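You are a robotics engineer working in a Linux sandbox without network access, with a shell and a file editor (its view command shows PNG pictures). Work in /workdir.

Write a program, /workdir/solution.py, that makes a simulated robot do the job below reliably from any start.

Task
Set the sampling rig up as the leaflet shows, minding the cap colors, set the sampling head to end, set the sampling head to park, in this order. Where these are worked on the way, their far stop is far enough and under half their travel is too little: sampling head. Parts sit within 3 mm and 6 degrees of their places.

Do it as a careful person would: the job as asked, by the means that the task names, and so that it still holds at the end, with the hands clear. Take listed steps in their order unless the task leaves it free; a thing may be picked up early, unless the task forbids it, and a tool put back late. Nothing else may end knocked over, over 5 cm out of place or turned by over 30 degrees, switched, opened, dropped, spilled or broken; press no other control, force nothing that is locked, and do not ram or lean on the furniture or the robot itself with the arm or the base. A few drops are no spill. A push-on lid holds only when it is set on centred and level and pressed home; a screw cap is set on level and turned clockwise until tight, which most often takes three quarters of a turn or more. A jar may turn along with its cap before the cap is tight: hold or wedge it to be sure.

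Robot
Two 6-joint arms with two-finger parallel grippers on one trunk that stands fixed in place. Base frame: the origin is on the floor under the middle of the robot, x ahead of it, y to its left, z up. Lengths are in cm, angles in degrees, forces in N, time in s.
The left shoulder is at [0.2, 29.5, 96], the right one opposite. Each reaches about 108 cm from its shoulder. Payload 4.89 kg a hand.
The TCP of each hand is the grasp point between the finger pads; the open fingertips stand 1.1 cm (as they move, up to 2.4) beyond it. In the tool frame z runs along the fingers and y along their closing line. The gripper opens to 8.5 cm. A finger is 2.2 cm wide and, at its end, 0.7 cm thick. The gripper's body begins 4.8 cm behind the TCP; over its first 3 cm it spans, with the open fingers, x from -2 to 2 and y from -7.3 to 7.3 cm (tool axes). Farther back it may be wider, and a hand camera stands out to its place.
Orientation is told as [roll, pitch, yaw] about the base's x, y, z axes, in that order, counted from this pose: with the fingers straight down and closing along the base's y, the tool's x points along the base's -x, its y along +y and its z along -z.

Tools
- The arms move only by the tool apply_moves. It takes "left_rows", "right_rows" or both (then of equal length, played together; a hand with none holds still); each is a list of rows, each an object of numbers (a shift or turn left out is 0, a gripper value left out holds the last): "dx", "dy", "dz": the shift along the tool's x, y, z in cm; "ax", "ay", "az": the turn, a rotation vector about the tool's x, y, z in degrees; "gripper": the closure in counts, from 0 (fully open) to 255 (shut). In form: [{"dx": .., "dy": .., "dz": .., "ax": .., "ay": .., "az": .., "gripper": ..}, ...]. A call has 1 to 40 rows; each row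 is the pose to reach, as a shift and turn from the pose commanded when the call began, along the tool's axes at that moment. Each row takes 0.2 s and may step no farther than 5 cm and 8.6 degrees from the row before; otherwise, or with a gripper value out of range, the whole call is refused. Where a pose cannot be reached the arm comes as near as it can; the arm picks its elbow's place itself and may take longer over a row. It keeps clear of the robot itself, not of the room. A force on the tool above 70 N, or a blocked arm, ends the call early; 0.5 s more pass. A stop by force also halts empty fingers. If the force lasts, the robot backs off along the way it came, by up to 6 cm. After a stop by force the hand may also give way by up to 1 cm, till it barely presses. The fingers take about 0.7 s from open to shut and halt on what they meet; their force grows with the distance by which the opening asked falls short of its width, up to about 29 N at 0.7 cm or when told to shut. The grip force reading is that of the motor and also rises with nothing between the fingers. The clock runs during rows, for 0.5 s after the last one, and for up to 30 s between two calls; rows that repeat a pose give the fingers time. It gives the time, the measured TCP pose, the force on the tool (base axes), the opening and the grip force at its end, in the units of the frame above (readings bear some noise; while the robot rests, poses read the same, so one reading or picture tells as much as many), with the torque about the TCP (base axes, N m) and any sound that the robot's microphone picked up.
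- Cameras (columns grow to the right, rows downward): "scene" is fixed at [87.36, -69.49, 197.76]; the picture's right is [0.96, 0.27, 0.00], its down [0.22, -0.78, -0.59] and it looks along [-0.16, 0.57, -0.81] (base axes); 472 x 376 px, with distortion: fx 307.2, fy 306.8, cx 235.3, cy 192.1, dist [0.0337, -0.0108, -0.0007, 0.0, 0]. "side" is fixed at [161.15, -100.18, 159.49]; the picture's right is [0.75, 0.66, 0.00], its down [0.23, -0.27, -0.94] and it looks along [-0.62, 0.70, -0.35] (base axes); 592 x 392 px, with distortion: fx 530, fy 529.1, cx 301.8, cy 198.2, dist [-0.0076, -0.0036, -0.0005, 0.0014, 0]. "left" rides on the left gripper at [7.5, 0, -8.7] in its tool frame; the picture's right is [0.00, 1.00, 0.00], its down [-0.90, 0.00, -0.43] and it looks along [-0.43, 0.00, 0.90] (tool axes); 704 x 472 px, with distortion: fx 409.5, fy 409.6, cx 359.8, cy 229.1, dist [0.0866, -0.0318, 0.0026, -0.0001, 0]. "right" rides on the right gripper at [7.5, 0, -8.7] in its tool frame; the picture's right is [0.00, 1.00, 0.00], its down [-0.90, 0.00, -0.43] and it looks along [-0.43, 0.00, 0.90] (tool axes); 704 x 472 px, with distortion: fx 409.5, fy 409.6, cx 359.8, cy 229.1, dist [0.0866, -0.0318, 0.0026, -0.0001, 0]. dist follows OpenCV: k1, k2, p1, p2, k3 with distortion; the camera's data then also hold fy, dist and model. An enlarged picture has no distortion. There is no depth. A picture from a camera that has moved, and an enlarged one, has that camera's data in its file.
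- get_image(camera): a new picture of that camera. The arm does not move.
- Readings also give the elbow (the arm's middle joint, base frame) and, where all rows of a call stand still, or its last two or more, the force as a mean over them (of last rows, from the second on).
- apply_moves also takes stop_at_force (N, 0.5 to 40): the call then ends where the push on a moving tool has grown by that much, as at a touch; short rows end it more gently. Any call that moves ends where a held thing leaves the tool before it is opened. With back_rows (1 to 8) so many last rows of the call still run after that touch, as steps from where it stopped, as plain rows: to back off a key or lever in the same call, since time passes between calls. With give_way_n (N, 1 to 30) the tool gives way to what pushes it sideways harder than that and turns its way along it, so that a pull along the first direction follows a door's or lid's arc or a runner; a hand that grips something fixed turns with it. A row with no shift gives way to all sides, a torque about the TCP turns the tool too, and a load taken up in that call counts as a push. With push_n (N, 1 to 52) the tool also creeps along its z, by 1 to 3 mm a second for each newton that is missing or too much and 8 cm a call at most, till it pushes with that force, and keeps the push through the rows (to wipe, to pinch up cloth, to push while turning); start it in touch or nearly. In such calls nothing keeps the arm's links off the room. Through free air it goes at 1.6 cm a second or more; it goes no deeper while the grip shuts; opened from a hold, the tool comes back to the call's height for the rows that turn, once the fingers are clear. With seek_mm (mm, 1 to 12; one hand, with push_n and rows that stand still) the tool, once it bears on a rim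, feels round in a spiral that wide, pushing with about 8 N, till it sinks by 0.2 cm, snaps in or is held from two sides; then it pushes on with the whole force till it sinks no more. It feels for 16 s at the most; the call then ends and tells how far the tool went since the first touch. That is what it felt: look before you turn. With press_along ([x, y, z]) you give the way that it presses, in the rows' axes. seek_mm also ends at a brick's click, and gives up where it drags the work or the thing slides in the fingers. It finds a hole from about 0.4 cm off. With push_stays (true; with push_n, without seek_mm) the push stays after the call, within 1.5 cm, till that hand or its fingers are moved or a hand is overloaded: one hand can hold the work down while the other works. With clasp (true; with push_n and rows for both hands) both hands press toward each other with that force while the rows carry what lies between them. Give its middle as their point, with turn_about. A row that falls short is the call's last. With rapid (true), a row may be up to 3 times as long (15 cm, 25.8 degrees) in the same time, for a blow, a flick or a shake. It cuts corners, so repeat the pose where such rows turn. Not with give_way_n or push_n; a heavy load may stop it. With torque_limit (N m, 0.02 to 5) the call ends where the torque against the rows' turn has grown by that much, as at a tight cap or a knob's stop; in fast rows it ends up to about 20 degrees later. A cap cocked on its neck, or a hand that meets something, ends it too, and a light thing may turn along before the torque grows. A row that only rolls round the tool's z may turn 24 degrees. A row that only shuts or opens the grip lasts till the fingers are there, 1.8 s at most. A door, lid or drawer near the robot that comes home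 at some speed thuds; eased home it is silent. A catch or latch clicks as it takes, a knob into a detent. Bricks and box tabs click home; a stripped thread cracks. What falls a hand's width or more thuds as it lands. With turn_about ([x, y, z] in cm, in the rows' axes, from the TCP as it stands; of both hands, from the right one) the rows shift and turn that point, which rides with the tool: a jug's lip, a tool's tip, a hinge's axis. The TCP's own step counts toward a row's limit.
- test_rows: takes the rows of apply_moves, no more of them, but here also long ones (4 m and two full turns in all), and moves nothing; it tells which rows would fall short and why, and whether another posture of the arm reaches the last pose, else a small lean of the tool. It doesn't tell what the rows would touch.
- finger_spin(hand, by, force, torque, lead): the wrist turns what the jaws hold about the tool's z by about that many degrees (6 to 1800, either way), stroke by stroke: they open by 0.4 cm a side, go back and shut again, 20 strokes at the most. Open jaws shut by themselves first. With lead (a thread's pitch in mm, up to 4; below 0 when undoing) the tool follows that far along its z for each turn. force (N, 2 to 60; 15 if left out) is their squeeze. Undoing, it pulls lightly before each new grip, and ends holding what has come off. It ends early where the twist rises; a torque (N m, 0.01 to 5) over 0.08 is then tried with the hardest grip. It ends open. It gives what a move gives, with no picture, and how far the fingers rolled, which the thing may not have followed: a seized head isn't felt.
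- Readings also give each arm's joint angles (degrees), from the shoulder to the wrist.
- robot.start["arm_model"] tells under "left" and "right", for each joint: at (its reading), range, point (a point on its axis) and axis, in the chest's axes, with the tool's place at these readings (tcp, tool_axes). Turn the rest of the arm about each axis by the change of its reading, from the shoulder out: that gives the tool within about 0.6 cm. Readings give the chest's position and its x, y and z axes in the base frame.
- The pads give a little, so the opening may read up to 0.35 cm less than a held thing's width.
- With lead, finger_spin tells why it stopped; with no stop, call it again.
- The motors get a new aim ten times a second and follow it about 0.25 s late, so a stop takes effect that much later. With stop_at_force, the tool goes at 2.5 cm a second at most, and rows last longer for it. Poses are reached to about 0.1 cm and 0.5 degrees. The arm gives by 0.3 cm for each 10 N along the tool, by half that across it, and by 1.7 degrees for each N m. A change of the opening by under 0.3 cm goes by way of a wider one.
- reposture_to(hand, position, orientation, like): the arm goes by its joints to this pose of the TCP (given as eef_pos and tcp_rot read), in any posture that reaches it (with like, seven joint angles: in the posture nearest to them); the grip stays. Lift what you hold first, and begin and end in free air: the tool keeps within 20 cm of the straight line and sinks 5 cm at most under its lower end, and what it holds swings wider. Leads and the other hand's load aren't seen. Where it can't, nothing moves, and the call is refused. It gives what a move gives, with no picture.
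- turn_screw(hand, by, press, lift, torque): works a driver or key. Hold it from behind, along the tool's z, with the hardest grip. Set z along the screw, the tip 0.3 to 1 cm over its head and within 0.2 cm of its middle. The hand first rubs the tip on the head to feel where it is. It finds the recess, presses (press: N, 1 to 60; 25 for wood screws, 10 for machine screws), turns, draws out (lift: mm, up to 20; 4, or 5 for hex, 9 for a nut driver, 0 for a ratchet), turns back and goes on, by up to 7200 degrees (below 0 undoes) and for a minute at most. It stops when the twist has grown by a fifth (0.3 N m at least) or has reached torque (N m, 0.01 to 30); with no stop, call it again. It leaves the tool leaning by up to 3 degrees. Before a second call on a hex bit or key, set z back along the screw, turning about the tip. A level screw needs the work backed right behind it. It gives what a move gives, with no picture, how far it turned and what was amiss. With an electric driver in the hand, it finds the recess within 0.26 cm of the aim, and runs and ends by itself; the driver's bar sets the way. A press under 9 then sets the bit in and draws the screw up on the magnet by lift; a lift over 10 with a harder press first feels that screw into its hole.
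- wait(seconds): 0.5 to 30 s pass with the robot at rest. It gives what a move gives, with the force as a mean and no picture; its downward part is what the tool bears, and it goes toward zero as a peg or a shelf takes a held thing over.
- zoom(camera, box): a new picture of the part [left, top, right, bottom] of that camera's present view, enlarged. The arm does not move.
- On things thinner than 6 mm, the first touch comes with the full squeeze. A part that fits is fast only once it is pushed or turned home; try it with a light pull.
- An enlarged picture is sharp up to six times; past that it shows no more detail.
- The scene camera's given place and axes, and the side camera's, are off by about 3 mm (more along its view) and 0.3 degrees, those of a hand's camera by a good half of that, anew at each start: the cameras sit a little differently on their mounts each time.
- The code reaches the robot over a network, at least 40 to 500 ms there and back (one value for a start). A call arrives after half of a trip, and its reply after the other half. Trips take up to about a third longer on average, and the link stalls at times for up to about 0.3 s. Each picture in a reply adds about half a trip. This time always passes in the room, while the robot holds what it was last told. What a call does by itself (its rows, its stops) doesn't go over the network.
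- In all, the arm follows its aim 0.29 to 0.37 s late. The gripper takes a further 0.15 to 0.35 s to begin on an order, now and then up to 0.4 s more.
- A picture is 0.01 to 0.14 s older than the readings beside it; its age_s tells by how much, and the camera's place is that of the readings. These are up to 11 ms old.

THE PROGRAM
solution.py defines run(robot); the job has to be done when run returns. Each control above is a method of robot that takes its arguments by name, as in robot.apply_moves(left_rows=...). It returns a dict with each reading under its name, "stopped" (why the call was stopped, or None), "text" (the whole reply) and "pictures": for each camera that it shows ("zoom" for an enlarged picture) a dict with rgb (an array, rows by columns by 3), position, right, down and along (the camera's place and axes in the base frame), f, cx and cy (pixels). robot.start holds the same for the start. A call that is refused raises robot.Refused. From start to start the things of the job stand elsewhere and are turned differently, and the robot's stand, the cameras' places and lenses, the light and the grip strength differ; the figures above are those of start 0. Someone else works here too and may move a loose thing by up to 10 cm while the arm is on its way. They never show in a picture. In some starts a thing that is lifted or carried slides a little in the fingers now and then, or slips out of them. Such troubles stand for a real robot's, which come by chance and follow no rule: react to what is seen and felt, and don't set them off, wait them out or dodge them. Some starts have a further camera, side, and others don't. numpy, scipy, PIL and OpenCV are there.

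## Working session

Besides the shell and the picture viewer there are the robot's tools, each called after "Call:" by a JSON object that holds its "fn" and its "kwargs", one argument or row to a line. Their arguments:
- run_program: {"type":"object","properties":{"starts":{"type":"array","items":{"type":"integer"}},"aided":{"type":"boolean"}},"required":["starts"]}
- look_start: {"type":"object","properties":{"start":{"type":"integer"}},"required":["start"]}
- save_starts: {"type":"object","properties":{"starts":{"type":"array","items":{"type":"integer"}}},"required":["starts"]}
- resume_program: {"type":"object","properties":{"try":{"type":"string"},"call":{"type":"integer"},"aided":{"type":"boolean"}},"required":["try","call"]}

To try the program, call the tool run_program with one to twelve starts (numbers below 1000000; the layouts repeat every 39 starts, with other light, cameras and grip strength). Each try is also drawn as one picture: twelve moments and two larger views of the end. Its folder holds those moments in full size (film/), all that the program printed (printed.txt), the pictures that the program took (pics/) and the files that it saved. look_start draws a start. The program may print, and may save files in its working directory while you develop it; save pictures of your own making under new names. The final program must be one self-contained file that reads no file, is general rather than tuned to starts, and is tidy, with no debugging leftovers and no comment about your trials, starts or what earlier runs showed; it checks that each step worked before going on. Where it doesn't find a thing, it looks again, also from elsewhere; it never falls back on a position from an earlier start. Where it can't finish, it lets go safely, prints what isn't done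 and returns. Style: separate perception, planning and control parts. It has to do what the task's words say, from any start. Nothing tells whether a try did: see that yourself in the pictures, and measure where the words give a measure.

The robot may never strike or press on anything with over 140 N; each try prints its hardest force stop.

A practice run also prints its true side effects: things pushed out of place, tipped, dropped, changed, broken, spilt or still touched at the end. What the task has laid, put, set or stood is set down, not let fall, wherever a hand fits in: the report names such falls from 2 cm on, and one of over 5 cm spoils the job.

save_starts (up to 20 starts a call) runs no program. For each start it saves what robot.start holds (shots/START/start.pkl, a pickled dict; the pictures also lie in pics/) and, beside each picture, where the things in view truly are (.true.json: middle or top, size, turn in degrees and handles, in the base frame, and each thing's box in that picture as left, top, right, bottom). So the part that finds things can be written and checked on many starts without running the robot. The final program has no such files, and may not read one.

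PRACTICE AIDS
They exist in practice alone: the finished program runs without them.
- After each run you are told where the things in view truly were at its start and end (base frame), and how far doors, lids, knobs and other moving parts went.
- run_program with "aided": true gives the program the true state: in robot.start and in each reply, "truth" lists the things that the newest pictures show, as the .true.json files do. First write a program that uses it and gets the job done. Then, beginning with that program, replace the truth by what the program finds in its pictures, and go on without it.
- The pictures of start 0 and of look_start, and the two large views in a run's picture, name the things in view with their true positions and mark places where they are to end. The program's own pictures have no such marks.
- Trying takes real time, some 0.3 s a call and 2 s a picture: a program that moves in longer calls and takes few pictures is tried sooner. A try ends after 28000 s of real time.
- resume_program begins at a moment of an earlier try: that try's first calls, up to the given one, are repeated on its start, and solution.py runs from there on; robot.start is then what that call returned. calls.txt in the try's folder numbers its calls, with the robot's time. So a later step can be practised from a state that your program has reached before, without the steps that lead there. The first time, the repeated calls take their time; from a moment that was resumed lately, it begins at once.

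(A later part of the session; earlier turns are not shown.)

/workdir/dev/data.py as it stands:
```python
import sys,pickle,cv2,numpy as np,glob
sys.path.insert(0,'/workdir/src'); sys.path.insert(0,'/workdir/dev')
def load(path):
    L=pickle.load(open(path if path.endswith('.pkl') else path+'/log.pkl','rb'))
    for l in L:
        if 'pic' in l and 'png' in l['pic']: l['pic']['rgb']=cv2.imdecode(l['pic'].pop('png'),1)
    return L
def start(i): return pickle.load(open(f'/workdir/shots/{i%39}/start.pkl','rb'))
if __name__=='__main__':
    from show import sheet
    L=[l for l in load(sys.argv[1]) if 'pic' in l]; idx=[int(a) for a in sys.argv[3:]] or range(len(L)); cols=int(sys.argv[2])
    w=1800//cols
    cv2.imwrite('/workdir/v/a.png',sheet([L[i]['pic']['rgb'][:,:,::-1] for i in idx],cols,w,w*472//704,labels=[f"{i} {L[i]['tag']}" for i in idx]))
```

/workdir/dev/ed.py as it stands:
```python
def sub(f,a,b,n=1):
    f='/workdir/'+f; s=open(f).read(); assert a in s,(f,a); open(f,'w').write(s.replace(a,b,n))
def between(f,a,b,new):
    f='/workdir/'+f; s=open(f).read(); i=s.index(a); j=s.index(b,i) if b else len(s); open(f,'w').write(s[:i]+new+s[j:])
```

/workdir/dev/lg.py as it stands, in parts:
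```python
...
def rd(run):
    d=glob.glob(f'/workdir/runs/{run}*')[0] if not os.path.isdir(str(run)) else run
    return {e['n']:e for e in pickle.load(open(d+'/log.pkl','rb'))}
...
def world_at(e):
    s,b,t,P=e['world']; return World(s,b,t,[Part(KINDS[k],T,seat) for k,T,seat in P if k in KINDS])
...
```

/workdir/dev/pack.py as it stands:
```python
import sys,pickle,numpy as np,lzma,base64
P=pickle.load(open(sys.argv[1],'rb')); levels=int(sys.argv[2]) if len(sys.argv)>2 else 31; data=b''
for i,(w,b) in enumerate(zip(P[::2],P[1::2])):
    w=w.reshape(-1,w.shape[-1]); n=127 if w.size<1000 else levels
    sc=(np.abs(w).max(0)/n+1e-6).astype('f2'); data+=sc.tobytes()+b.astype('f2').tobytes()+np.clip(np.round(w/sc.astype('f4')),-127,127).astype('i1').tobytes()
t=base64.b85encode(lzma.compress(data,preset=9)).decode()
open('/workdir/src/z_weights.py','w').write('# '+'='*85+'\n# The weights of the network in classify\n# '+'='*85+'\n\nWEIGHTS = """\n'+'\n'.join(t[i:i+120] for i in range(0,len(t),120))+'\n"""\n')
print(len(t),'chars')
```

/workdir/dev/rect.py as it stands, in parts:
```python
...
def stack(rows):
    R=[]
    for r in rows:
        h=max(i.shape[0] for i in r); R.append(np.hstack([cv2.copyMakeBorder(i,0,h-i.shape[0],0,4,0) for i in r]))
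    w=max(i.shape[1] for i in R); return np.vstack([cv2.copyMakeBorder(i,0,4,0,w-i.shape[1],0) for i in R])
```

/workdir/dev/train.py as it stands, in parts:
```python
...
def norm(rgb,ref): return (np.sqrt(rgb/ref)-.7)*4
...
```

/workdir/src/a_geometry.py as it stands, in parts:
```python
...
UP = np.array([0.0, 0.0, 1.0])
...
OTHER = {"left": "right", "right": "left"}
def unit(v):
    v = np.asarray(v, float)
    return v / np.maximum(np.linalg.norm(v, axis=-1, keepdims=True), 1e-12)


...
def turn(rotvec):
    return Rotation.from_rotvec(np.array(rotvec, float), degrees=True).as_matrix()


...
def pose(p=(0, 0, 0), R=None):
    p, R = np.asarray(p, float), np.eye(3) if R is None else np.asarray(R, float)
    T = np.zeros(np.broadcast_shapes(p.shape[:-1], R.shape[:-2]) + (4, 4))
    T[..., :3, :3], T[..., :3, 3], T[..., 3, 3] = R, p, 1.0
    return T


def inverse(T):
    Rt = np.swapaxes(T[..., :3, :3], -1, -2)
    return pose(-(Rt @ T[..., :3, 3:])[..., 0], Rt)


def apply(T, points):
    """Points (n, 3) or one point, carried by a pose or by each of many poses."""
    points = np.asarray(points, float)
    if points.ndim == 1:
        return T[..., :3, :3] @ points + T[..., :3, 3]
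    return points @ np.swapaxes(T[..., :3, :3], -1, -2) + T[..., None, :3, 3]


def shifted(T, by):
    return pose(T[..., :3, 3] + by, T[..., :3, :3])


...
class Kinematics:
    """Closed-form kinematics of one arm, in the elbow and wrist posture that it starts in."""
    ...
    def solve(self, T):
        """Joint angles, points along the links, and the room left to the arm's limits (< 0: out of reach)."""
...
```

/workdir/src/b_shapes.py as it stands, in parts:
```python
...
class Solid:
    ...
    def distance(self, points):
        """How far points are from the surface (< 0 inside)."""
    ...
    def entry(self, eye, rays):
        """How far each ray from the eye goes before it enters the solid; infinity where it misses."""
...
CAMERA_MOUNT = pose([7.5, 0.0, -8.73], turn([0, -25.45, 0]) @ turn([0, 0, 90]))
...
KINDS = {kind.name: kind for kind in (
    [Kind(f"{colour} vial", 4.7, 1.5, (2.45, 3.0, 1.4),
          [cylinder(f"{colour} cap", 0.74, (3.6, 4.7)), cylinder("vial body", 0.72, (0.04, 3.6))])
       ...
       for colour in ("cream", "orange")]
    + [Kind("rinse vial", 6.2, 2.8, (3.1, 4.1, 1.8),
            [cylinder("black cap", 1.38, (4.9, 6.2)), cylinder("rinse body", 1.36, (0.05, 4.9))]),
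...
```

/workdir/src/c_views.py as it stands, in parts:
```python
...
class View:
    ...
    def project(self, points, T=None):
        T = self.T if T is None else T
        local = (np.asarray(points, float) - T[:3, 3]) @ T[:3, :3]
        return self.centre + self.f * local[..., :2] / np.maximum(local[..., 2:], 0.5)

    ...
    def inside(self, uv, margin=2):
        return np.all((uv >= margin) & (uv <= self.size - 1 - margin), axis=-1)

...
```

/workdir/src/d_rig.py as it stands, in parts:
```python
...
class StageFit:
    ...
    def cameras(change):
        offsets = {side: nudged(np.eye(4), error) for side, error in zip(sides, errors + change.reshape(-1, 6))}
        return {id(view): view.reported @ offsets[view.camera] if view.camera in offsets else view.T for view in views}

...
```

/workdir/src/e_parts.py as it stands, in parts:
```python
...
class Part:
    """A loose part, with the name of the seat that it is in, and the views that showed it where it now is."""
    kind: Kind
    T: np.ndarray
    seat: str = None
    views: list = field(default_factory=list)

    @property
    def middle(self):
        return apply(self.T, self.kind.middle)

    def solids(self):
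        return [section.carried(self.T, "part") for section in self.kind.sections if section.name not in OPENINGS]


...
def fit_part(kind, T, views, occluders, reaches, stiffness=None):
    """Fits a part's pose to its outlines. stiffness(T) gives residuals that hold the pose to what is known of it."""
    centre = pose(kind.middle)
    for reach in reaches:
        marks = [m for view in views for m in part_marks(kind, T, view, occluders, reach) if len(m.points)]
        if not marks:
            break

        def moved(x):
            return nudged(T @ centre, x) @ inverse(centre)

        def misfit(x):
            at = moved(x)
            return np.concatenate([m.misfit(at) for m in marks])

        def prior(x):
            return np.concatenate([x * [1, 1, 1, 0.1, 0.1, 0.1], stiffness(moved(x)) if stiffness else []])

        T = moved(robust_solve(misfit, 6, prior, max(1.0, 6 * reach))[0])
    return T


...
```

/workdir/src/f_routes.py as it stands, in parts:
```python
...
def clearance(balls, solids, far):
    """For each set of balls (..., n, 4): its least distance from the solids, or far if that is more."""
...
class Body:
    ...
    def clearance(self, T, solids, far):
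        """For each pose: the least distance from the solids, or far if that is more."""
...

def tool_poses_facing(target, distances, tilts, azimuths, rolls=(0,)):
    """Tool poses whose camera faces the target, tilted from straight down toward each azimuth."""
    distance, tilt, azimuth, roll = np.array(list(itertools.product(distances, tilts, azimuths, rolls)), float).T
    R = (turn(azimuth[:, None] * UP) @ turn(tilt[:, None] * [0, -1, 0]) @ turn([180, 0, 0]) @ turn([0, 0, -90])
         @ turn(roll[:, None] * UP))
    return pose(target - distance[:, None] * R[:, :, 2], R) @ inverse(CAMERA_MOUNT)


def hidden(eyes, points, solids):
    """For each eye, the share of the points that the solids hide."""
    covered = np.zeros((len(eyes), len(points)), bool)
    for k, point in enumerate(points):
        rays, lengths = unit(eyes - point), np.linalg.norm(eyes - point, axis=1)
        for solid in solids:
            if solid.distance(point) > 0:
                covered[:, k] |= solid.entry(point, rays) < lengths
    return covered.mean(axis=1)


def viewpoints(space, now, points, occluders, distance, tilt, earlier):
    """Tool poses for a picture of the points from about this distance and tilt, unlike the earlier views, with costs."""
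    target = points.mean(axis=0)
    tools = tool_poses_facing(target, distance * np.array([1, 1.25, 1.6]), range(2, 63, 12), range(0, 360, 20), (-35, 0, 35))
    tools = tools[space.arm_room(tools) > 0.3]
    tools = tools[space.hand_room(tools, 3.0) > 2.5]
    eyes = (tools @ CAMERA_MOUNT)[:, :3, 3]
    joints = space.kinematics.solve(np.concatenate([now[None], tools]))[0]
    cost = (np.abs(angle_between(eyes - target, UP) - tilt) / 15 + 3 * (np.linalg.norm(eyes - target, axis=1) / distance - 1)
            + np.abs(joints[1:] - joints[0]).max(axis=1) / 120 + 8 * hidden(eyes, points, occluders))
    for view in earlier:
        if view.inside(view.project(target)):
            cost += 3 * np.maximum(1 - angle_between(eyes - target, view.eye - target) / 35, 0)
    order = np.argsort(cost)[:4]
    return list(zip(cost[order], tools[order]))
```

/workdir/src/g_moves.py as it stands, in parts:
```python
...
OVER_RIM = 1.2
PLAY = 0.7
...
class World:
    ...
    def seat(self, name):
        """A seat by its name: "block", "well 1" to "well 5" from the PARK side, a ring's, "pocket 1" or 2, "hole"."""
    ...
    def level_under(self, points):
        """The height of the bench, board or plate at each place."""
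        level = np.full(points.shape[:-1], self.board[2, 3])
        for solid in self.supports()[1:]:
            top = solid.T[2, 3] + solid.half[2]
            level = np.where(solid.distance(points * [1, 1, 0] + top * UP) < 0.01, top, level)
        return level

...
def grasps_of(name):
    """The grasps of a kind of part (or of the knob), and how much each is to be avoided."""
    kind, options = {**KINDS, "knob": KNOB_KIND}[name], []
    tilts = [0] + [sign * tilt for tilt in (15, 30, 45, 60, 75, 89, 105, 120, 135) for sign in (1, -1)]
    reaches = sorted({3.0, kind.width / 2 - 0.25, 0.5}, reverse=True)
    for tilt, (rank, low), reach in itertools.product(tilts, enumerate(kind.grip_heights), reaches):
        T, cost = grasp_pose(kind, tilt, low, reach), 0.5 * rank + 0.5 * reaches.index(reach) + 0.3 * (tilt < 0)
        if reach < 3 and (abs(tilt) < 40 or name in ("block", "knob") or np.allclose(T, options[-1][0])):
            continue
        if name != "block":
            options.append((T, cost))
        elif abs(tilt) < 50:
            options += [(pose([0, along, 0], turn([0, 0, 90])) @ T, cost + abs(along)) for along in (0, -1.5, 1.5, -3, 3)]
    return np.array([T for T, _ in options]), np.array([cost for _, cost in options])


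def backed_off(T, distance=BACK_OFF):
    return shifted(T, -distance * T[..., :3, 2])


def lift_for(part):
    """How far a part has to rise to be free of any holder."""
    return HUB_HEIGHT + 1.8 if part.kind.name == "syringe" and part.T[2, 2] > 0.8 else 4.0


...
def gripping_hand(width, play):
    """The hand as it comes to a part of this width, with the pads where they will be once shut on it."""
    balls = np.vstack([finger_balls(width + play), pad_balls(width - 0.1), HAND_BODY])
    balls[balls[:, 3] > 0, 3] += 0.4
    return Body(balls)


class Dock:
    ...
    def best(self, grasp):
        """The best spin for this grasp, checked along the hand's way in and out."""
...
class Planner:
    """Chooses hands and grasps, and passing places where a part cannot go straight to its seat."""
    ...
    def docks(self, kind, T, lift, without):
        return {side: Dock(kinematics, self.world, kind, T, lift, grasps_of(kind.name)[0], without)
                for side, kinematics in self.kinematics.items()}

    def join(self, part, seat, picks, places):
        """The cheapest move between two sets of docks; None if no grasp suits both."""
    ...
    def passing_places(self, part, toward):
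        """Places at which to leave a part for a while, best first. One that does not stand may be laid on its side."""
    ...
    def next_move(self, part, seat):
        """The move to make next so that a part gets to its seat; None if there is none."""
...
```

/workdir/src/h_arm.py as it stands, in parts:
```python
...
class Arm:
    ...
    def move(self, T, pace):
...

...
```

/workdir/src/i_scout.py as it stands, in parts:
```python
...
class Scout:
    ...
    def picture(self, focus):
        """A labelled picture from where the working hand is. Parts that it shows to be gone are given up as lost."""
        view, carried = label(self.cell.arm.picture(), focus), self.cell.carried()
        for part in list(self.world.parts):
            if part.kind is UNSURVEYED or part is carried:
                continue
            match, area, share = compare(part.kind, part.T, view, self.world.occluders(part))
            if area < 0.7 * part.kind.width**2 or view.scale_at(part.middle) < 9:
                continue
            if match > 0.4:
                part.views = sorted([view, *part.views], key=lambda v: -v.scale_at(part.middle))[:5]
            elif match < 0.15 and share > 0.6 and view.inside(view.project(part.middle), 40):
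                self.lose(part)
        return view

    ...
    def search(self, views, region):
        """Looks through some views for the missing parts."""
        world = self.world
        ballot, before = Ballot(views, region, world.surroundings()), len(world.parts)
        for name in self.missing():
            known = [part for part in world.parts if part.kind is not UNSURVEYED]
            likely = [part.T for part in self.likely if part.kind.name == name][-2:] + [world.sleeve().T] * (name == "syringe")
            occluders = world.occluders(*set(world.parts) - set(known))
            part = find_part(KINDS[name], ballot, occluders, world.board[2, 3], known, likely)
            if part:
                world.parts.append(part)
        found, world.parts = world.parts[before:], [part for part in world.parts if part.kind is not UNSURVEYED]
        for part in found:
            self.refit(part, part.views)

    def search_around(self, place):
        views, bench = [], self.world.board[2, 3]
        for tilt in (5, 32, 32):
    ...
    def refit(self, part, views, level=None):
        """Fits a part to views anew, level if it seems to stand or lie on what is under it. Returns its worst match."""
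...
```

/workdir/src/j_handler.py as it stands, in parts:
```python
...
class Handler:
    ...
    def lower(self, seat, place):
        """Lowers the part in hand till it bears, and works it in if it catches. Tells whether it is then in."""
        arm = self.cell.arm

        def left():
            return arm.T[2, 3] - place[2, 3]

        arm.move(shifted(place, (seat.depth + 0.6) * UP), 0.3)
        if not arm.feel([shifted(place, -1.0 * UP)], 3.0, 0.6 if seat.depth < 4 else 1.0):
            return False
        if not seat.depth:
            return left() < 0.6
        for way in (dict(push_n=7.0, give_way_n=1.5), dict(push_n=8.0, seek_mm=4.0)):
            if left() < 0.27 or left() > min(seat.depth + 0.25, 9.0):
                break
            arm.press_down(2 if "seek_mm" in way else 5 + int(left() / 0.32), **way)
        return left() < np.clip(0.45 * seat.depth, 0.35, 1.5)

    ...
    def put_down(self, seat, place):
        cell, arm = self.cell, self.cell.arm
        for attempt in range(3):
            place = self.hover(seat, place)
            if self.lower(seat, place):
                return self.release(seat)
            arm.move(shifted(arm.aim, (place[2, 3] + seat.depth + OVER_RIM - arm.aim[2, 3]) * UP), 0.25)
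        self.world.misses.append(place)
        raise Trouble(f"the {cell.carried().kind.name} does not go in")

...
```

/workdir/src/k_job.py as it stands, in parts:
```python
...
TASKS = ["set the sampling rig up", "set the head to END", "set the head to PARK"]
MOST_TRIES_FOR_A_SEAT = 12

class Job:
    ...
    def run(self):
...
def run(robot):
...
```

```bash
cd /workdir; sed -n 85,166p dev/train.py; grep -E "^21:(3[3-9]|4)" /tmp/mem.txt | awk '{print $1,$4,$9}' | sed -n '1~6p' | tr '\n' ';'
```

```text
    mem=np.lib.format.open_memmap('/workdir/data/mem.npy','w+','u1',(len(files),474,704,4)); meta=[]; rng=np.random.default_rng(0)
    for i,f in enumerate(files):
        im=cv2.imread(f,cv2.IMREAD_UNCHANGED); h,w=min(im.shape[0],474),min(im.shape[1],704); mem[i,:h,:w]=im[:h,:w]; mem[i,h:,:,3]=255; mem[i,:,w:,3]=255
        lab=mem[i,:,:,3]; pts={}
        for c in np.unique(lab):
            if 0<c<255:
                p=np.argwhere(lab==c)
                if len(p)>25: pts[int(c)]=p[rng.integers(len(p),size=24)][:,::-1].astype('i2')
        meta.append((float(f[:-4].split('_')[-1]),ref_of(im[...,:3]),pts))
    mem.flush(); return mem,meta
S=128
WEIGHT=np.array([0,1,1,1,1,1.6,3,1.5,2,1.5,.8,.5,2.5,1.5,1,.4,.7,.3,.3])
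def crop(mem,meta,by,rng,hard):
    u=rng.random()
    if u<.12: i=rng.integers(len(meta)); c=rng.random(2)*[704,472]
    elif u>.88:
        i=by['held'][rng.integers(len(by['held']))]; c=np.array([358,rng.uniform(200,400)])+rng.normal(0,22,2)
    elif u<.27 and hard: i,c=hard[rng.integers(len(hard))]; c=c+rng.normal(0,10,2)
    else:
        k=rng.choice(NC,p=by['p']); i=by[k][rng.integers(len(by[k]))]; c=meta[i][2][k][rng.integers(24)]+rng.normal(0,14,2)
    sc,ref,_=meta[i]; s=np.exp(rng.normal(0,.22)); s=np.clip(s,9/sc,29/sc); s=min(s,1.5)
    a=rng.random()*2*np.pi; A=np.array([[np.cos(a),-np.sin(a)],[np.sin(a),np.cos(a)]])@np.diag([1 if rng.random()<.5 else -1,np.exp(rng.normal(0,.05))])/s
    r=int(S*.75/s)+3; c=np.clip(c,[30,30],[674,442]); x0,y0=max(int(c[0])-r,0),max(int(c[1])-r,0); src=np.array(mem[i,y0:int(c[1])+r,x0:int(c[0])+r])
    M=np.c_[A,c-[x0,y0]-A@[S/2,S/2]]; rgb=np.ascontiguousarray(src[...,:3])
    if s<.8: rgb=cv2.GaussianBlur(rgb,(0,0),.4/s)
    x=cv2.warpAffine(rgb,M,(S,S),flags=cv2.INTER_LINEAR|cv2.WARP_INVERSE_MAP,borderMode=cv2.BORDER_REPLICATE).astype(F)
    y=cv2.warpAffine(np.ascontiguousarray(src[...,3]),M,(S,S),flags=cv2.INTER_NEAREST|cv2.WARP_INVERSE_MAP,borderValue=255)
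    u=rng.random()
    if u<.25: x=cv2.GaussianBlur(x,(0,0),rng.uniform(.4,1.1))
    elif u<.55: x+=(x-cv2.GaussianBlur(x,(0,0),.8))*F(rng.uniform(0,1.5))
    sat=np.exp(rng.normal(0,.13)); g=np.exp(rng.normal(0,.055,3)+rng.normal(0,.035)*np.array([1,0,-1]))*np.exp(rng.normal(0,.17))
    x=cv2.transform(x,(np.diag(g)@(sat*np.eye(3)+(1-sat)/3)/ref).astype(F))
    if rng.random()<.6: n=np.empty_like(x); cv2.randn(n,(0,0,0),(rng.uniform(0,.02),)*3); x+=n
    x=cv2.pow(np.clip(x,1e-3,255/ref*rng.uniform(1,1.2),out=x),.5*np.exp(rng.normal(0,.1)))
    return (x-F(.7))*F(4),y,(i,M,x0,y0)
def grad(P,mem,meta,by,rng,B,hard):
    X,Y,I=zip(*[crop(mem,meta,by,rng,hard) for _ in range(B)]); X=np.array(X); Y=np.array(Y)
    z,T=forward(P,X); h=S//2
    z-=z.max(0); np.exp(z,out=z); z/=z.sum(0)
    Yp=np.full((B,h+2,h+2,4),255,'u1'); Yp[:,1:-1,1:-1]=s2d(Y[...,None]); Yp=Yp.reshape(-1,4)
    ok=np.flatnonzero(Yp.view('u4')[:,0]&0x80808080==0); L=Yp[ok].astype(np.intp); N=z.shape[1]
    fg=L.any(1); w=np.zeros(N,F); w[ok]=1/(B*h*h)
    zf=z.reshape(-1); idx=L*N+ok[:,None]; p=zf[idx]; nll=-np.log(p+1e-6).mean(1); loss=nll.sum()/(B*h*h)
    bad=np.zeros(N,F); bad[ok]=(nll>1.5)&~fg; bad=bad.reshape(B,h+2,h+2)
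    for b in range(B):
        m=cv2.erode(bad[b],np.ones((3,3),'u1'))
        if m.sum()>3:
            q=np.argwhere(m>0); q=q[rng.integers(len(q))][::-1]*2-2; i,M,x0,y0=I[b]; hard.append((i,M@[*q,1]+[x0,y0])); del hard[:-400]
    for j in range(4): zf[idx[:,j]]-=.25
    z*=w
    return backward(P,T,z),loss
def ortho(g):
    x=g/(np.linalg.norm(g)+1e-9); t=x.shape[0]>x.shape[1]
    if t: x=x.T
    for _ in range(5): a=x@x.T; x=3.4445*x+(-4.775*a+2.0315*a@a)@x
    return x.T if t else x
def worker(rank,P,mem,meta,by,buf,bar,steps,lr0,out):
    rng=np.random.default_rng(rank+int(time.time())); sizes=np.cumsum([0]+[p.size for p in P]); sh=np.frombuffer(buf,F).reshape(2,2,-1)
    m=[np.zeros_like(p) for p in P]; v=[np.zeros_like(p) for p in P]; t0=time.time(); acc=[]; hard=[]
    for t in range(1,steps+1):
        tot=0
        for _ in range(3):
            D,loss=grad(P,mem,meta,by,rng,2,hard); tot=tot+np.concatenate([d.ravel() for d in D]); acc.append(loss)
        sh[t%2,rank]=tot/3; bar.wait(); g=(sh[t%2,0]+sh[t%2,1])/2; n=np.linalg.norm(g); g*=min(1,1.5/n)
        lr=lr0*min(t/100,1,(1-t/steps)/.7+.01)
        for i,p in enumerate(P):
            d=g[sizes[i]:sizes[i+1]].reshape(p.shape); m[i]=.93*m[i]+.07*d
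            if i%2==0 and 0<i<len(P)-2:
                u=(.93*m[i]+.07*d).reshape(-1,p.shape[-1]); p*=1-lr*.03; p-=F(lr*.2*max(u.shape)**.5)*ortho(u).reshape(p.shape)
            else: v[i]=.99*v[i]+.01*d*d; p-=F(lr)*m[i]/(1-.93**t)/(np.sqrt(v[i]/(1-.99**t))+1e-8)
        if rank==0 and (t%500==0 or t==50 or t==steps):
            print(t,round(time.time()-t0),round(float(np.mean(acc)),4),flush=True); acc=[]; pickle.dump(P,open(out,'wb'))
if __name__=='__main__':
    steps,lr,out=int(sys.argv[1]),float(sys.argv[2]),sys.argv[3]
    P=pickle.load(open(sys.argv[4],'rb')) if len(sys.argv)>4 else init(np.random.default_rng(0)); print(sum(p.size for p in P),'weights')
    files=sorted(glob.glob('/workdir/data/set/*.png')); held=[f for f in files if '_h' in f]; rest=[f for f in files if '_h' not in f]
    share=np.array([.3 if '/012_' in f or '/016_' in f else 1. for f in rest]); keep=np.argsort(np.random.default_rng().random(len(rest))**(1/share))[::-1][:2000-len(held)]
    files=held+[rest[k] for k in keep]; mem,meta=load_set(files)
    by={k:[i for i,m in enumerate(meta) if k in m[2]] for k in range(NC)}; p=WEIGHT*[len(by[k])>0 for k in range(NC)]; by['p']=p/p.sum(); by['held']=list(range(len(held)))
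    buf=mp.RawArray('f',4*sum(p.size for p in P)); bar=mp.Barrier(2)
    ps=[mp.Process(target=worker,args=(r,P,mem,meta,by,buf,bar,steps,lr,out)) for r in range(2)]
    [p.start() for p in ps]; [p.join() for p in ps]
21:33:18 598 0.62;21:35:19 863 0.81;21:37:19 1021 1.36;21:39:19 1064 1.18;21:41:20 1130 0.84;21:43:20 1193 1.30;21:45:21 1094 1.09;21:47:21 1091 0.54;21:49:21 827 0.32;
```

```bash
cd /workdir; python3 - <<'EOF'
import sys; sys.path.insert(0,'dev')
from ed import *
sub('dev/train.py',"share=np.array([.3 if '/012_' in f or '/016_' in f else 1. for f in rest])","share=np.array([.3 if '/012_' in f or '/016_' in f else 4. if os.path.basename(f)[:3]>'016' and os.path.basename(f)[:3].isdigit() else 1. for f in rest])")
EOF
ls data/set | cut -c1-3 | sort | uniq -c | tr '\n' ' '; nohup python3 dev/train.py 5000 0.002 data/net4.pkl data/net3.pkl > /tmp/train.txt 2>&1 &
sleep 1; cat /workdir/dev/p1.py; grep -v -E "close_in gap|release|True err" /workdir/runs/017_start1/notes.txt | cut -c1-130 | grep -E "raised|lose|inspect|slide|head|move" | head -50
```

```text
     31 007     168 008     354 009     288 010     306 011     188 012      27 014     142 015     709 016     380 017 import sys,os,time; sys.path[:0]=['/workdir/src','/workdir/dev']
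os.environ['OPENBLAS_NUM_THREADS']='1'
from data import *
from g_moves import *
np.set_printoptions(precision=1,suppress=True,linewidth=170)
RUNS={int(f.split('start')[1].split('.')[0])%39:f[:-6] for f in glob.glob('/workdir/data/*.parts')}
def world_of(i):
    cal=pickle.load(open(RUNS[i]+'.cal','rb')); P=pickle.load(open(RUNS[i]+'.parts','rb'))
    d=cal['stage'][:3,3]-cal['true_stage'][:3,3]
    w=World(cal['stage'],shifted(cal['true_board'],d),0.,[Part(KINDS[k],T) for k,T in P])
    s=start(i); pass
    for p in w.parts:
        lv=w.level_under(p.middle)
        if abs(p.T[2,2])<.06 and abs(p.middle[2]-lv-p.kind.width/2)<.2: p.T=shifted(p.T,(lv+p.kind.width/2-.02-p.middle[2])*UP)
    return w,{side:Kinematics(s,side) for side in('left','right')}
STEPS=[[('block','block')],[(f'{c} vial',f'well {k+1}') for k,c in enumerate(('blue','red','white','green','yellow'))],[('cream cup','wash ring'),('orange cup','waste ring')],[('rinse vial','pocket 1'),('rinse vial','pocket 2')],[('syringe','hole')]]
def tilt(T): return round(angle_between(T[:3,2],-UP))
if __name__=='__main__':
  for i in [int(a) for a in sys.argv[1:]] or range(39):
    w,K=world_of(i); pl=Planner(K,w); t0=time.time(); out=[]
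    for step in STEPS:
        todo=list(step)
        for _ in range(14):
            if not todo: break
            opts=[(p,n) for k,n in todo for p in w.parts if p.kind.name==k and not p.seat]
            p,n=min(opts,key=lambda o:round(o[0].T[2,2],1))
            m=pl.next_move(p,w.seat(n))
            if m is None: out.append(f'**FAIL {p.kind.name}**'); todo=[t for t in todo if t[1]!=n]; p.T=w.seat(n).T; p.seat=n; continue
            held=inverse(m.pick)@m.part.T; sp=Space(K[m.side],w.solids(m.part),(m.part.kind.width,),carry_balls(held,load_balls(m.part.kind)))
            r=next((r for r in (sp.route(shifted(m.pick,lift_for(m.part)*UP),shifted(m.place,(m.seat.depth+OVER_RIM)*UP),92.,mg) for mg in (1.5,.6)) if r is not None),None)
            if r is None: pickle.dump((sp,shifted(m.pick,lift_for(m.part)*UP),shifted(m.place,(m.seat.depth+OVER_RIM)*UP)),open(f'/tmp/nr_{i}_{m.part.kind.name[:3]}.pkl','wb'))
            out.append(f"{m.part.kind.name[:3]}{'' if m.seat.name else '~'}{m.side[0].upper()}{tilt(m.pick)}/{tilt(m.place)}:{m.cost:.0f}"+('' if r is not None else '**NOROUTE**'))
            m.part.T=m.seat.T; m.part.seat=m.seat.name
            if m.seat.name: todo=[t for t in todo if t[1]!=n]
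    s=pl.slide(HEAD_TRAVEL+.5)
    print(i,' '.join(out),'| slide',s and (s[0][0],tilt(s[1]),round(s[3],1)),round(time.time()-t0),'s',flush=True)
[36 95s] find_head 0.00
[82 212s] next_move block [block] left tilts 0/0 to block cost 0.2 open 6.0
[100 258s] inspect block block err [ 0.02  0.03 -0.02] tilt 0.0/0
[104 268s] next_move blue vial [blue vial] left tilts 0/0 to well 1 cost 0.5 open 3.5
[122 324s] next_move red vial [red vial] right tilts 0/0 to well 2 cost 0.5 open 3.5
[143 392s] next_move white vial [white vial] right tilts 0/0 to well 3 cost 0.5 open 3.5
[162 441s] next_move green vial [green vial] left tilts 0/0 to well 4 cost 0.5 open 3.5
[181 493s] next_move yellow vial [yellow vial] right tilts 0/0 to well 5 cost 0.5 open 3.5
[201 546s] inspect blue vial None err [-0.04  0.3   0.02] tilt 7.4/0; red vial well 2 err [-0.08  0.03  0.03] tilt 0.0/0; white vi
[209 564s] inspect blue vial None err [-0.23  0.43  0.01] tilt 10.3/0; red vial well 2 err [-0.08  0.03  0.03] tilt 0.0/0; white v
[221 592s] inspect blue vial well 1 err [0.02 0.03 0.03] tilt 0.0/0; red vial well 2 err [-0.08  0.03  0.03] tilt 0.0/0; white via
[225 602s] next_move cream cup [cream cup] right tilts 15/15 to wash ring cost 0.3 open 5.2
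[244 658s] next_move orange cup [orange cup] right tilts 0/0 to waste ring cost 0.1 open 5.2
[263 706s] inspect cream cup wash ring err [ 0.12  0.03 -0.02] tilt 0.0/0; orange cup waste ring err [ 0.02  0.03 -0.02] tilt 0.0/
[267 718s] next_move rinse vial [rinse vial] right tilts 18/75 to pocket 1 cost 7.0 open 4.8
[270 728s] close_in raised the right arm was held up on its way (it fell short)
[270 728s] pick_up raised the right arm was held up on its way (it fell short)
[275 741s] next_move rinse vial [rinse vial] right tilts 18/75 to pocket 1 cost 6.6 open 4.8
[296 801s] find_head 0.00
[300 812s] next_move rinse vial [rinse vial] left tilts 30/30 to pocket 2 cost 0.7 open 4.8
[319 858s] find_head 0.00
[323 864s] inspect rinse vial pocket 1 err [ 0.07  0.03 -0.02] tilt 0.0/0; rinse vial pocket 2 err [ 0.07  0.03 -0.02] tilt 0.0/0
[327 874s] next_move syringe [syringe] left tilts 30/30 to hole cost 3.5 open 4.2
[345 926s] find_head 0.00
[349 932s] inspect syringe hole err [ 0.02  0.03 -0.02] tilt 0.0/0
[349 932s] slide ('left', 15, (4.2, np.float64(33.0)))
[362 977s] find_head 32.40
[362 977s] slide ('left', 15, (4.2, np.float64(-0.6)))
[375 1016s] find_head 0.00
[379 1025s] inspect block block err [-0.08  0.03 -0.02] tilt 0.0/0
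[383 1033s] inspect blue vial well 1 err [0.02 0.03 0.03] tilt 0.0/0; red vial well 2 err [-0.08  0.03  0.03] tilt 0.0/0; white vi
[387 1042s] inspect cream cup wash ring err [ 0.12  0.03 -0.02] tilt 0.0/0; orange cup waste ring err [ 0.02  0.03 -0.02] tilt 0.0
[391 1050s] inspect rinse vial pocket 1 err [ 0.07  0.03 -0.02] tilt 0.0/0; rinse vial pocket 2 err [ 0.07  0.03 -0.02] tilt 0.0/0
[395 1056s] inspect syringe hole err [ 0.02  0.03 -0.02] tilt 0.0/0
```

```bash
cd /workdir/dev; grep -E "search|lose" ../runs/017_start1/notes.txt | head -4; cat > p5.py <<'EOF'
"""planner on a logged world: RUN N KIND SEAT"""
from lg import *
import time
def setup(run,n):
    L=rd(run); e=[e for k,e in L.items() if k<=n and 'pic' in e][-1]
    st=pickle.load(open(f"/workdir/shots/{int(run.split('start')[1])%39}/start.pkl",'rb')); K={s:Kinematics(st,s) for s in OTHER}
    return world_at(e),K,e
if __name__=='__main__':
    w,K,e=setup(sys.argv[1],int(sys.argv[2])); pl=Planner(K,w)
    for p in w.parts:
        if p.kind.name==sys.argv[3] and not p.seat:
            print('part',apply(inverse(w.board),p.middle),'axis',w.board[:3,:3].T@p.T[:3,2],'level',w.level_under(p.middle)-w.board[2,3])
            picks=pl.docks(p.kind,p.T,lift_for(p),[p])
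            for s,d in picks.items(): print(s,np.isfinite(d.cost).sum(),d.cost.min(), [round(float(d.cost[d.best(g)]),1) for g in range(len(d.cost)) if np.isfinite(d.cost[g].min())])
            t=time.time(); m=pl.next_move(p,w.seat(sys.argv[4])); print(m and (m.part.kind.name,m.side,m.seat.name,m.cost),time.time()-t)
EOF
grep -n "white" ../runs/017_start22/notes.txt | head -3 | cut -c1-150; python3 p5.py 017_start22 60 "white vial" "well 3"; python3 p1.py 22
```

```text
[53 130s] search 6 views, missing ['orange cup']
[78 200s] search 12 views, missing []
[88 234s] close_in gap 4.01 off [ 0.08 -0.06 -0.02] F [-0.12 -0.01  0.3 ]
[109 286s] close_in gap 1.49 off [-0.03  0.02 -0.01] F [ 0.06 -0.01  0.15]
11:[80 234s] next_move white vial none
12:[84 255s] next_move white vial none
13:[88 273s] next_move white vial none
part [12.3  11.23  0.74] axis [1.   0.01 0.  ] level 0.0
left 1 3.50310263927002 [3.5]
right 1 3.50310263927002 [3.5]
('white vial', 'left', None, np.float64(19.276941772438526)) 6.415297269821167
22 bloL15/15:1 whi~L1/1:18 whiL30/60:5 bluR0/0:0 redL0/0:0 greL0/0:0 yelL0/0:0 creL0/0:0 oraR0/0:0 rinL15/15:0 rinL15/15:0 syrL30/30:3 | slide ('l', 0, np.float64(32.9)) 23 s
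```

```bash
cd /workdir/dev; python3 lg.py 017_start22 o 77-80 83-88; python3 p5.py 017_start22 84 "white vial" "well 3"
```

```text
part [12.12 11.27  0.74] axis [ 1.   -0.01  0.  ] level 0.0
left 1 4.66432183653737 [inf]
right 1 4.66432183653737 [inf]
None 5.333477258682251
```

View /workdir/v/a.png

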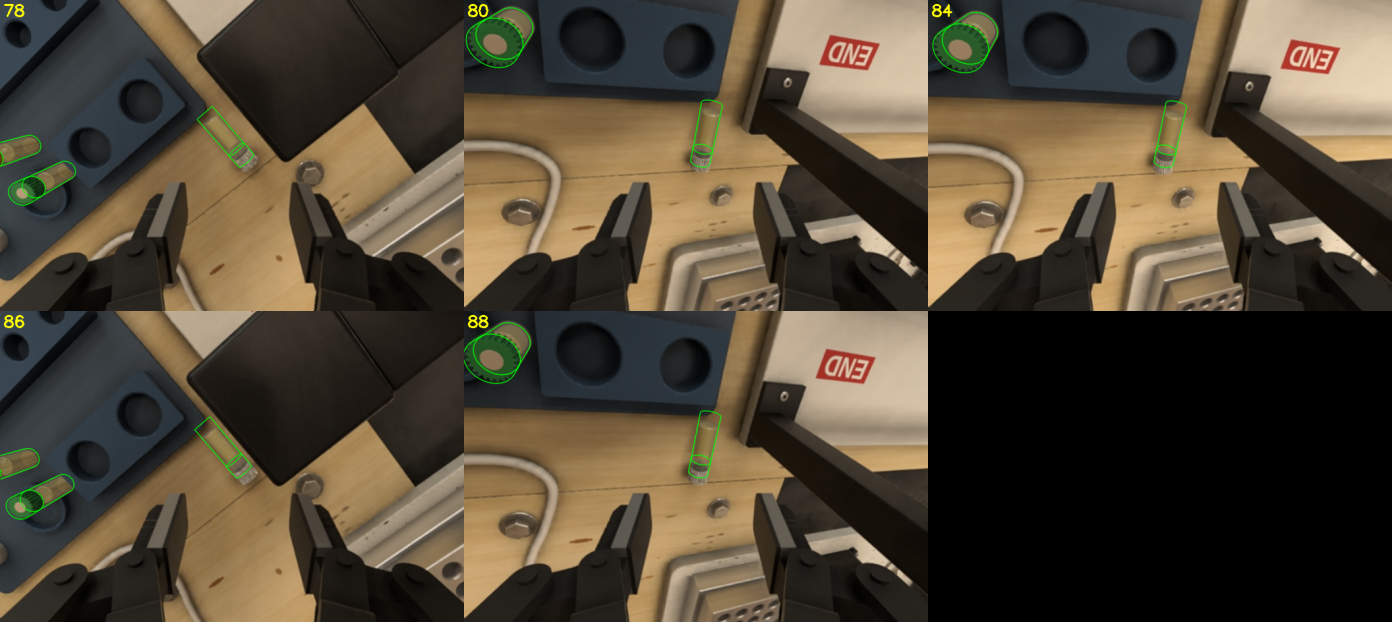

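```bash
cd /workdir/dev; python3 - <<'EOF'
from ed import *
sub('src/b_shapes.py','(2.45, 3.0, 1.4)','(2.45, 3.0, 1.4, 3.6)')
sub('src/b_shapes.py','(3.1, 4.1, 1.8)','(3.1, 4.1, 1.8, 4.9)')
sub('src/g_moves.py','75, 89, 105,','75, 89, 91, 105,')
sub('src/e_parts.py','''            return np.concatenate([x * [1, 1, 1, 0.1, 0.1, 0.1], stiffness''','''            return np.concatenate([x * [1, 1, 1, 0.1, 0.1, spin], stiffness''')
sub('src/e_parts.py','''    centre = pose(kind.middle)
    for reach''','''    centre, spin = pose(kind.middle), 100.0 if kind.sections[0].round else 0.1
    for reach''')
sub('src/e_parts.py','''    """A loose part, with the name of the seat that it is in, and the views that showed it where it now is."""''',
'''    """A loose part, with the name of the seat that it is in, and the views that showed it where it now is.

    faint: it was once thought gone and then found in the same place, so a passing glance is not enough to doubt it.
    """''')
sub('src/e_parts.py','''    views: list = field(default_factory=list)
''','''    views: list = field(default_factory=list)
    faint: bool = False
''')
sub('src/f_routes.py','''def tool_poses_facing(target, distances, tilts, azimuths, rolls=(0,)):
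    """Tool poses whose camera faces the target, tilted from straight down toward each azimuth."""''','''def tool_poses_facing(target, distances, tilts, azimuths, rolls=(0,), above=0.0):
    """Tool poses whose camera faces the target, tilted from straight down toward each azimuth.

    above: by how many degrees the target is to appear above the middle of the picture.
    """''')
sub('src/f_routes.py','''R[:, :, 2], R) @ inverse(CAMERA_MOUNT)''','''R[:, :, 2], R @ turn([-above, 0, 0])) @ inverse(CAMERA_MOUNT)''')
between('src/f_routes.py','def hidden(','def viewpoints(','''def hidden(cameras, points, solids):
    """For each pose of a hand's camera, the share of the points that lie behind solids, by the fingers or out of the picture."""
    eyes, local = cameras[:, :3, 3], apply(inverse(cameras), points)
    across, down = local[..., 0] / local[..., 2], local[..., 1] / local[..., 2]
    covered = (np.abs(across) > 0.8) | (down < -0.52) | (down > 0.05)
    for k, point in enumerate(points):
        rays, lengths = unit(eyes - point), np.linalg.norm(eyes - point, axis=1)
        for solid in solids:
            if solid.distance(point) > 0:
                covered[:, k] |= solid.entry(point, rays) < lengths
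    return covered.mean(axis=1)


''')
sub('src/f_routes.py','''range(0, 360, 20), (-35, 0, 35))''','''range(0, 360, 20), (-35, 0, 35), 10)''')
sub('src/f_routes.py','''8 * hidden(eyes, points, occluders))''','''8 * hidden(tools @ CAMERA_MOUNT, points, occluders))''')
sub('src/i_scout.py','''            elif match < 0.15 and share > 0.6 and view.inside(view.project(part.middle), 40):''','''            elif match < 0.1 and share > 0.8 and view.inside(view.project(part.middle), 40) and not part.faint:''')
sub('src/i_scout.py','''            self.refit(part, part.views)

    def search_around''','''            self.refit(part, part.views)
            part.faint = any(lost.kind is part.kind and np.linalg.norm(lost.middle - part.middle) < 0.5 for lost in self.likely)

    def search_around''')
sub('src/j_handler.py','''        arm.move(shifted(place, (seat.depth + 0.6) * UP), 0.3)''','''        arm.move(shifted(place, (seat.depth + OVER_RIM - 0.2) * UP), 0.3)''')
sub('src/j_handler.py','''            return left() < 0.6''','''            return left() < OVER_RIM - 0.25''')
sub('src/j_handler.py','''left() > min(seat.depth + 0.25, 9.0)''','''left() > min(seat.depth + 0.7, 9.0)''')
sub('src/j_handler.py','''for attempt in range(3):
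            place = self.hover''','''for _ in range(2):
            place = self.hover''')
sub('src/k_job.py','MOST_TRIES_FOR_A_SEAT = 12','MOST_TRIES_FOR_A_SEAT = 18')
EOF
python3 p5.py 017_start22 84 "white vial" "well 3"; cat /tmp/train.txt
```

```text
part [12.12 11.27  0.74] axis [ 1.   -0.01  0.  ] level 0.0
left 2 1.9890316009490947 [inf, 2.0]
right 2 1.9890316009490947 [inf, 2.0]
None 4.633574724197388
84179 weights
50 9 0.1818
500 93 0.2274
1000 188 0.2293
1500 281 0.2285
2000 412 0.2215
2500 502 0.205
3000 599 0.2048
3500 704 0.1903
4000 807 0.1918
4500 894 0.1798
5000 979 0.1751
```

```bash
cd /workdir/dev; python3 pack.py data/net4.pkl 2>/dev/null || (cd ..; python3 dev/pack.py data/net4.pkl); python3 - <<'EOF'
from p5 import *
w,K,e=setup('017_start22',84); pl=Planner(K,w)
p=[p for p in w.parts if p.kind.name=='white vial'][0]; seat=w.seat('well 3')
picks=pl.docks(p.kind,p.T,lift_for(p),[p]); places=pl.docks(p.kind,seat.T,3.2,[p])
G=grasps_of(p.kind.name)[0]
for s,d in picks.items():
    for g in range(len(G)):
        if np.isfinite(d.cost[d.best(g)]): print(s,g,G[g][:3,3],G[g][:3,2],d.tools[d.best(g)][:3,2])
for stop in pl.passing_places(p,seat.T[:3,3]):
    b=pl.docks(p.kind,stop.T,4.,[p]); f=pl.join(p,stop,picks,b); s=pl.join(p,seat,b,places)
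    print(apply(inverse(w.board),stop.T[:3,3]),stop.T[:3,2],f and f.cost,s and s.cost)
EOF
```

```text
72430 chars
left 83 [-1.97  0.    4.74] [ 1.    0.   -0.02] [-0.02  0.   -1.  ]
right 83 [-1.97  0.    4.74] [ 1.    0.   -0.02] [-0.02  0.   -1.  ]
[15.57  1.58  0.74] [-0.79  0.61  0.  ] None 7.590020996908722
[15.86  3.92  0.74] [-0.92 -0.38  0.  ] None 4.9687826082047035
[16.03  2.71  0.74] [-0.99  0.13  0.  ] None 5.847808653257652
[-10.3   18.    -0.04] [0. 0. 1.] None 0.5
[-10.3   31.5   -0.04] [0. 0. 1.] None 0.5
[-10.3   39.    -0.04] [0. 0. 1.] None 0.5
[15.57 -5.92  0.74] [-0.79  0.61  0.  ] None 5.1178453910012145
[15.86 -3.58  0.74] [-0.92 -0.38  0.  ] None None
[16.03 -4.79  0.74] [-0.99  0.13  0.  ] None None
[ 5.07 31.58  2.14] [-0.79  0.61  0.  ] None None
[ 5.36 36.92  2.14] [-0.92 -0.38  0.  ] None 5.748167299182949
[ 5.53 34.21  2.14] [-0.99  0.13  0.  ] None 8.787285024701584
[-7.3   9.    0.56] [0. 0. 1.] None 0.5
[-7.3   1.5   0.56] [0. 0. 1.] None 0.5
[13.7   0.   -0.04] [0. 0. 1.] None 0.5
[ 1.7  16.5   1.36] [0. 0. 1.] None 0.5
[ 1.7  34.5   1.36] [0. 0. 1.] None 0.5
```

```bash
cd /workdir/dev; python3 - <<'EOF'
from p5 import *
w,K,e=setup('017_start22',84); pl=Planner(K,w)
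p=[p for p in w.parts if p.kind.name=='white vial'][0]; seat=w.seat('well 3')
picks=pl.docks(p.kind,p.T,lift_for(p),[p])
for s,d in picks.items(): print(s,d.cost[83].min(),d.best(83),d.cost[d.best(83)])
for stop in pl.passing_places(p,seat.T[:3,3])[:4]:
    b=pl.docks(p.kind,stop.T,4.,[p])
    for s,d in b.items(): print(s,d.cost[83].min(),d.best(83),d.cost[d.best(83)])
    print(pl.join(p,stop,picks,b))
print(grasps_of('white vial')[1][83])
EOF
```

```text
left 1.9890316009490947 (83, np.int64(0)) 1.9890316009490947
right 1.9890316009490947 (83, np.int64(0)) 1.9890316009490947
left inf (83, np.int64(0)) inf
right inf (83, np.int64(0)) inf
None
left inf (83, np.int64(0)) inf
right inf (83, np.int64(0)) inf
None
left inf (83, np.int64(0)) inf
right inf (83, np.int64(0)) inf
None
left 6.546864836952656 (83, np.int64(0)) inf
right 6.475426010365535 (83, np.int64(0)) inf
None
2.3
```

```bash
cd /workdir/dev; python3 - <<'EOF'
from p5 import *
w,K,e=setup('017_start22',84); pl=Planner(K,w)
p=[p for p in w.parts if p.kind.name=='white vial'][0]; seat=w.seat('well 3')
for stop in pl.passing_places(p,seat.T[:3,3])[:3]:
    b=pl.docks(p.kind,stop.T,4.,[p])
    for s,d in b.items():
        T=d.tools[83,0]; print(s,T[:3,3],T[:3,0],T[:3,2],K[s].solve(T)[0],K[s].solve(np.stack([T,backed_off(T)]))[2],[gripping_hand(1.5,PLAY).clearance(T,g,.7) for g in d.groups])
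print([(q.kind.name,apply(inverse(w.board),q.middle)) for q in w.parts if not q.seat])
EOF
```

```text
left [ 64.28 -15.18  93.46] [ 0.79 -0.61  0.02] [ 0.01 -0.01 -1.  ] [ 35.    47.95  52.32 101.27  89.95 177.63] [-1.66 -1.66] [array(0.24), array(-0.15), array(0.7), array(0.7), array(0.7)]
right [ 64.28 -15.18  93.46] [ 0.79 -0.61  0.02] [ 0.01 -0.01 -1.  ] [  12.94   24.1    92.04  116.77   90.77 -129.69] [10.33 10.35] [array(0.24), array(-0.15), array(0.7), array(0.7), array(0.7)]
left [ 63.97 -17.56  93.46] [0.92 0.38 0.02] [ 0.02  0.01 -1.  ] [  36.75   51.     46.61   98.11   90.86 -120.62] [5.95 4.05] [array(0.24), array(-0.19), array(0.7), array(0.38), array(0.7)]
right [ 63.97 -17.56  93.46] [0.92 0.38 0.02] [ 0.02  0.01 -1.  ] [ 10.48  22.33  94.75 118.06  89.79 167.85] [0.79 0.79] [array(0.24), array(-0.19), array(0.7), array(0.38), array(0.7)]
left [ 63.81 -16.33  93.46] [ 0.99 -0.13  0.02] [ 0.02 -0.   -1.  ] [  36.01   48.91   50.55  100.33   90.47 -151.36] [4.91 4.92] [array(0.24), array(0.05), array(0.7), array(0.7), array(0.7)]
right [ 63.81 -16.33  93.46] [ 0.99 -0.13  0.02] [ 0.02 -0.   -1.  ] [  11.84   22.81   94.03  117.79   90.33 -160.8 ] [2.55 2.56] [array(0.24), array(0.05), array(0.7), array(0.7), array(0.7)]
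[('syringe', array([ 6.76, -8.72,  7.15])), ('rinse vial', array([  2.31, -10.04,   3.7 ])), ('rinse vial', array([ -6.28, -17.44,   3.1 ])), ('orange cup', array([  4.69, -16.6 ,   2.1 ])), ('cream cup', array([-6.5, -8.8,  2.7])), ('red vial', array([-10.75,  24.78,   2.1 ])), ('yellow vial', array([ 3.5 , -0.28,  2.95])), ('green vial', array([6.51, 0.21, 2.95])), ('blue vial', array([ -0.94, -19.86,   2.1 ])), ('white vial', array([12.12, 11.27,  0.74]))]
```

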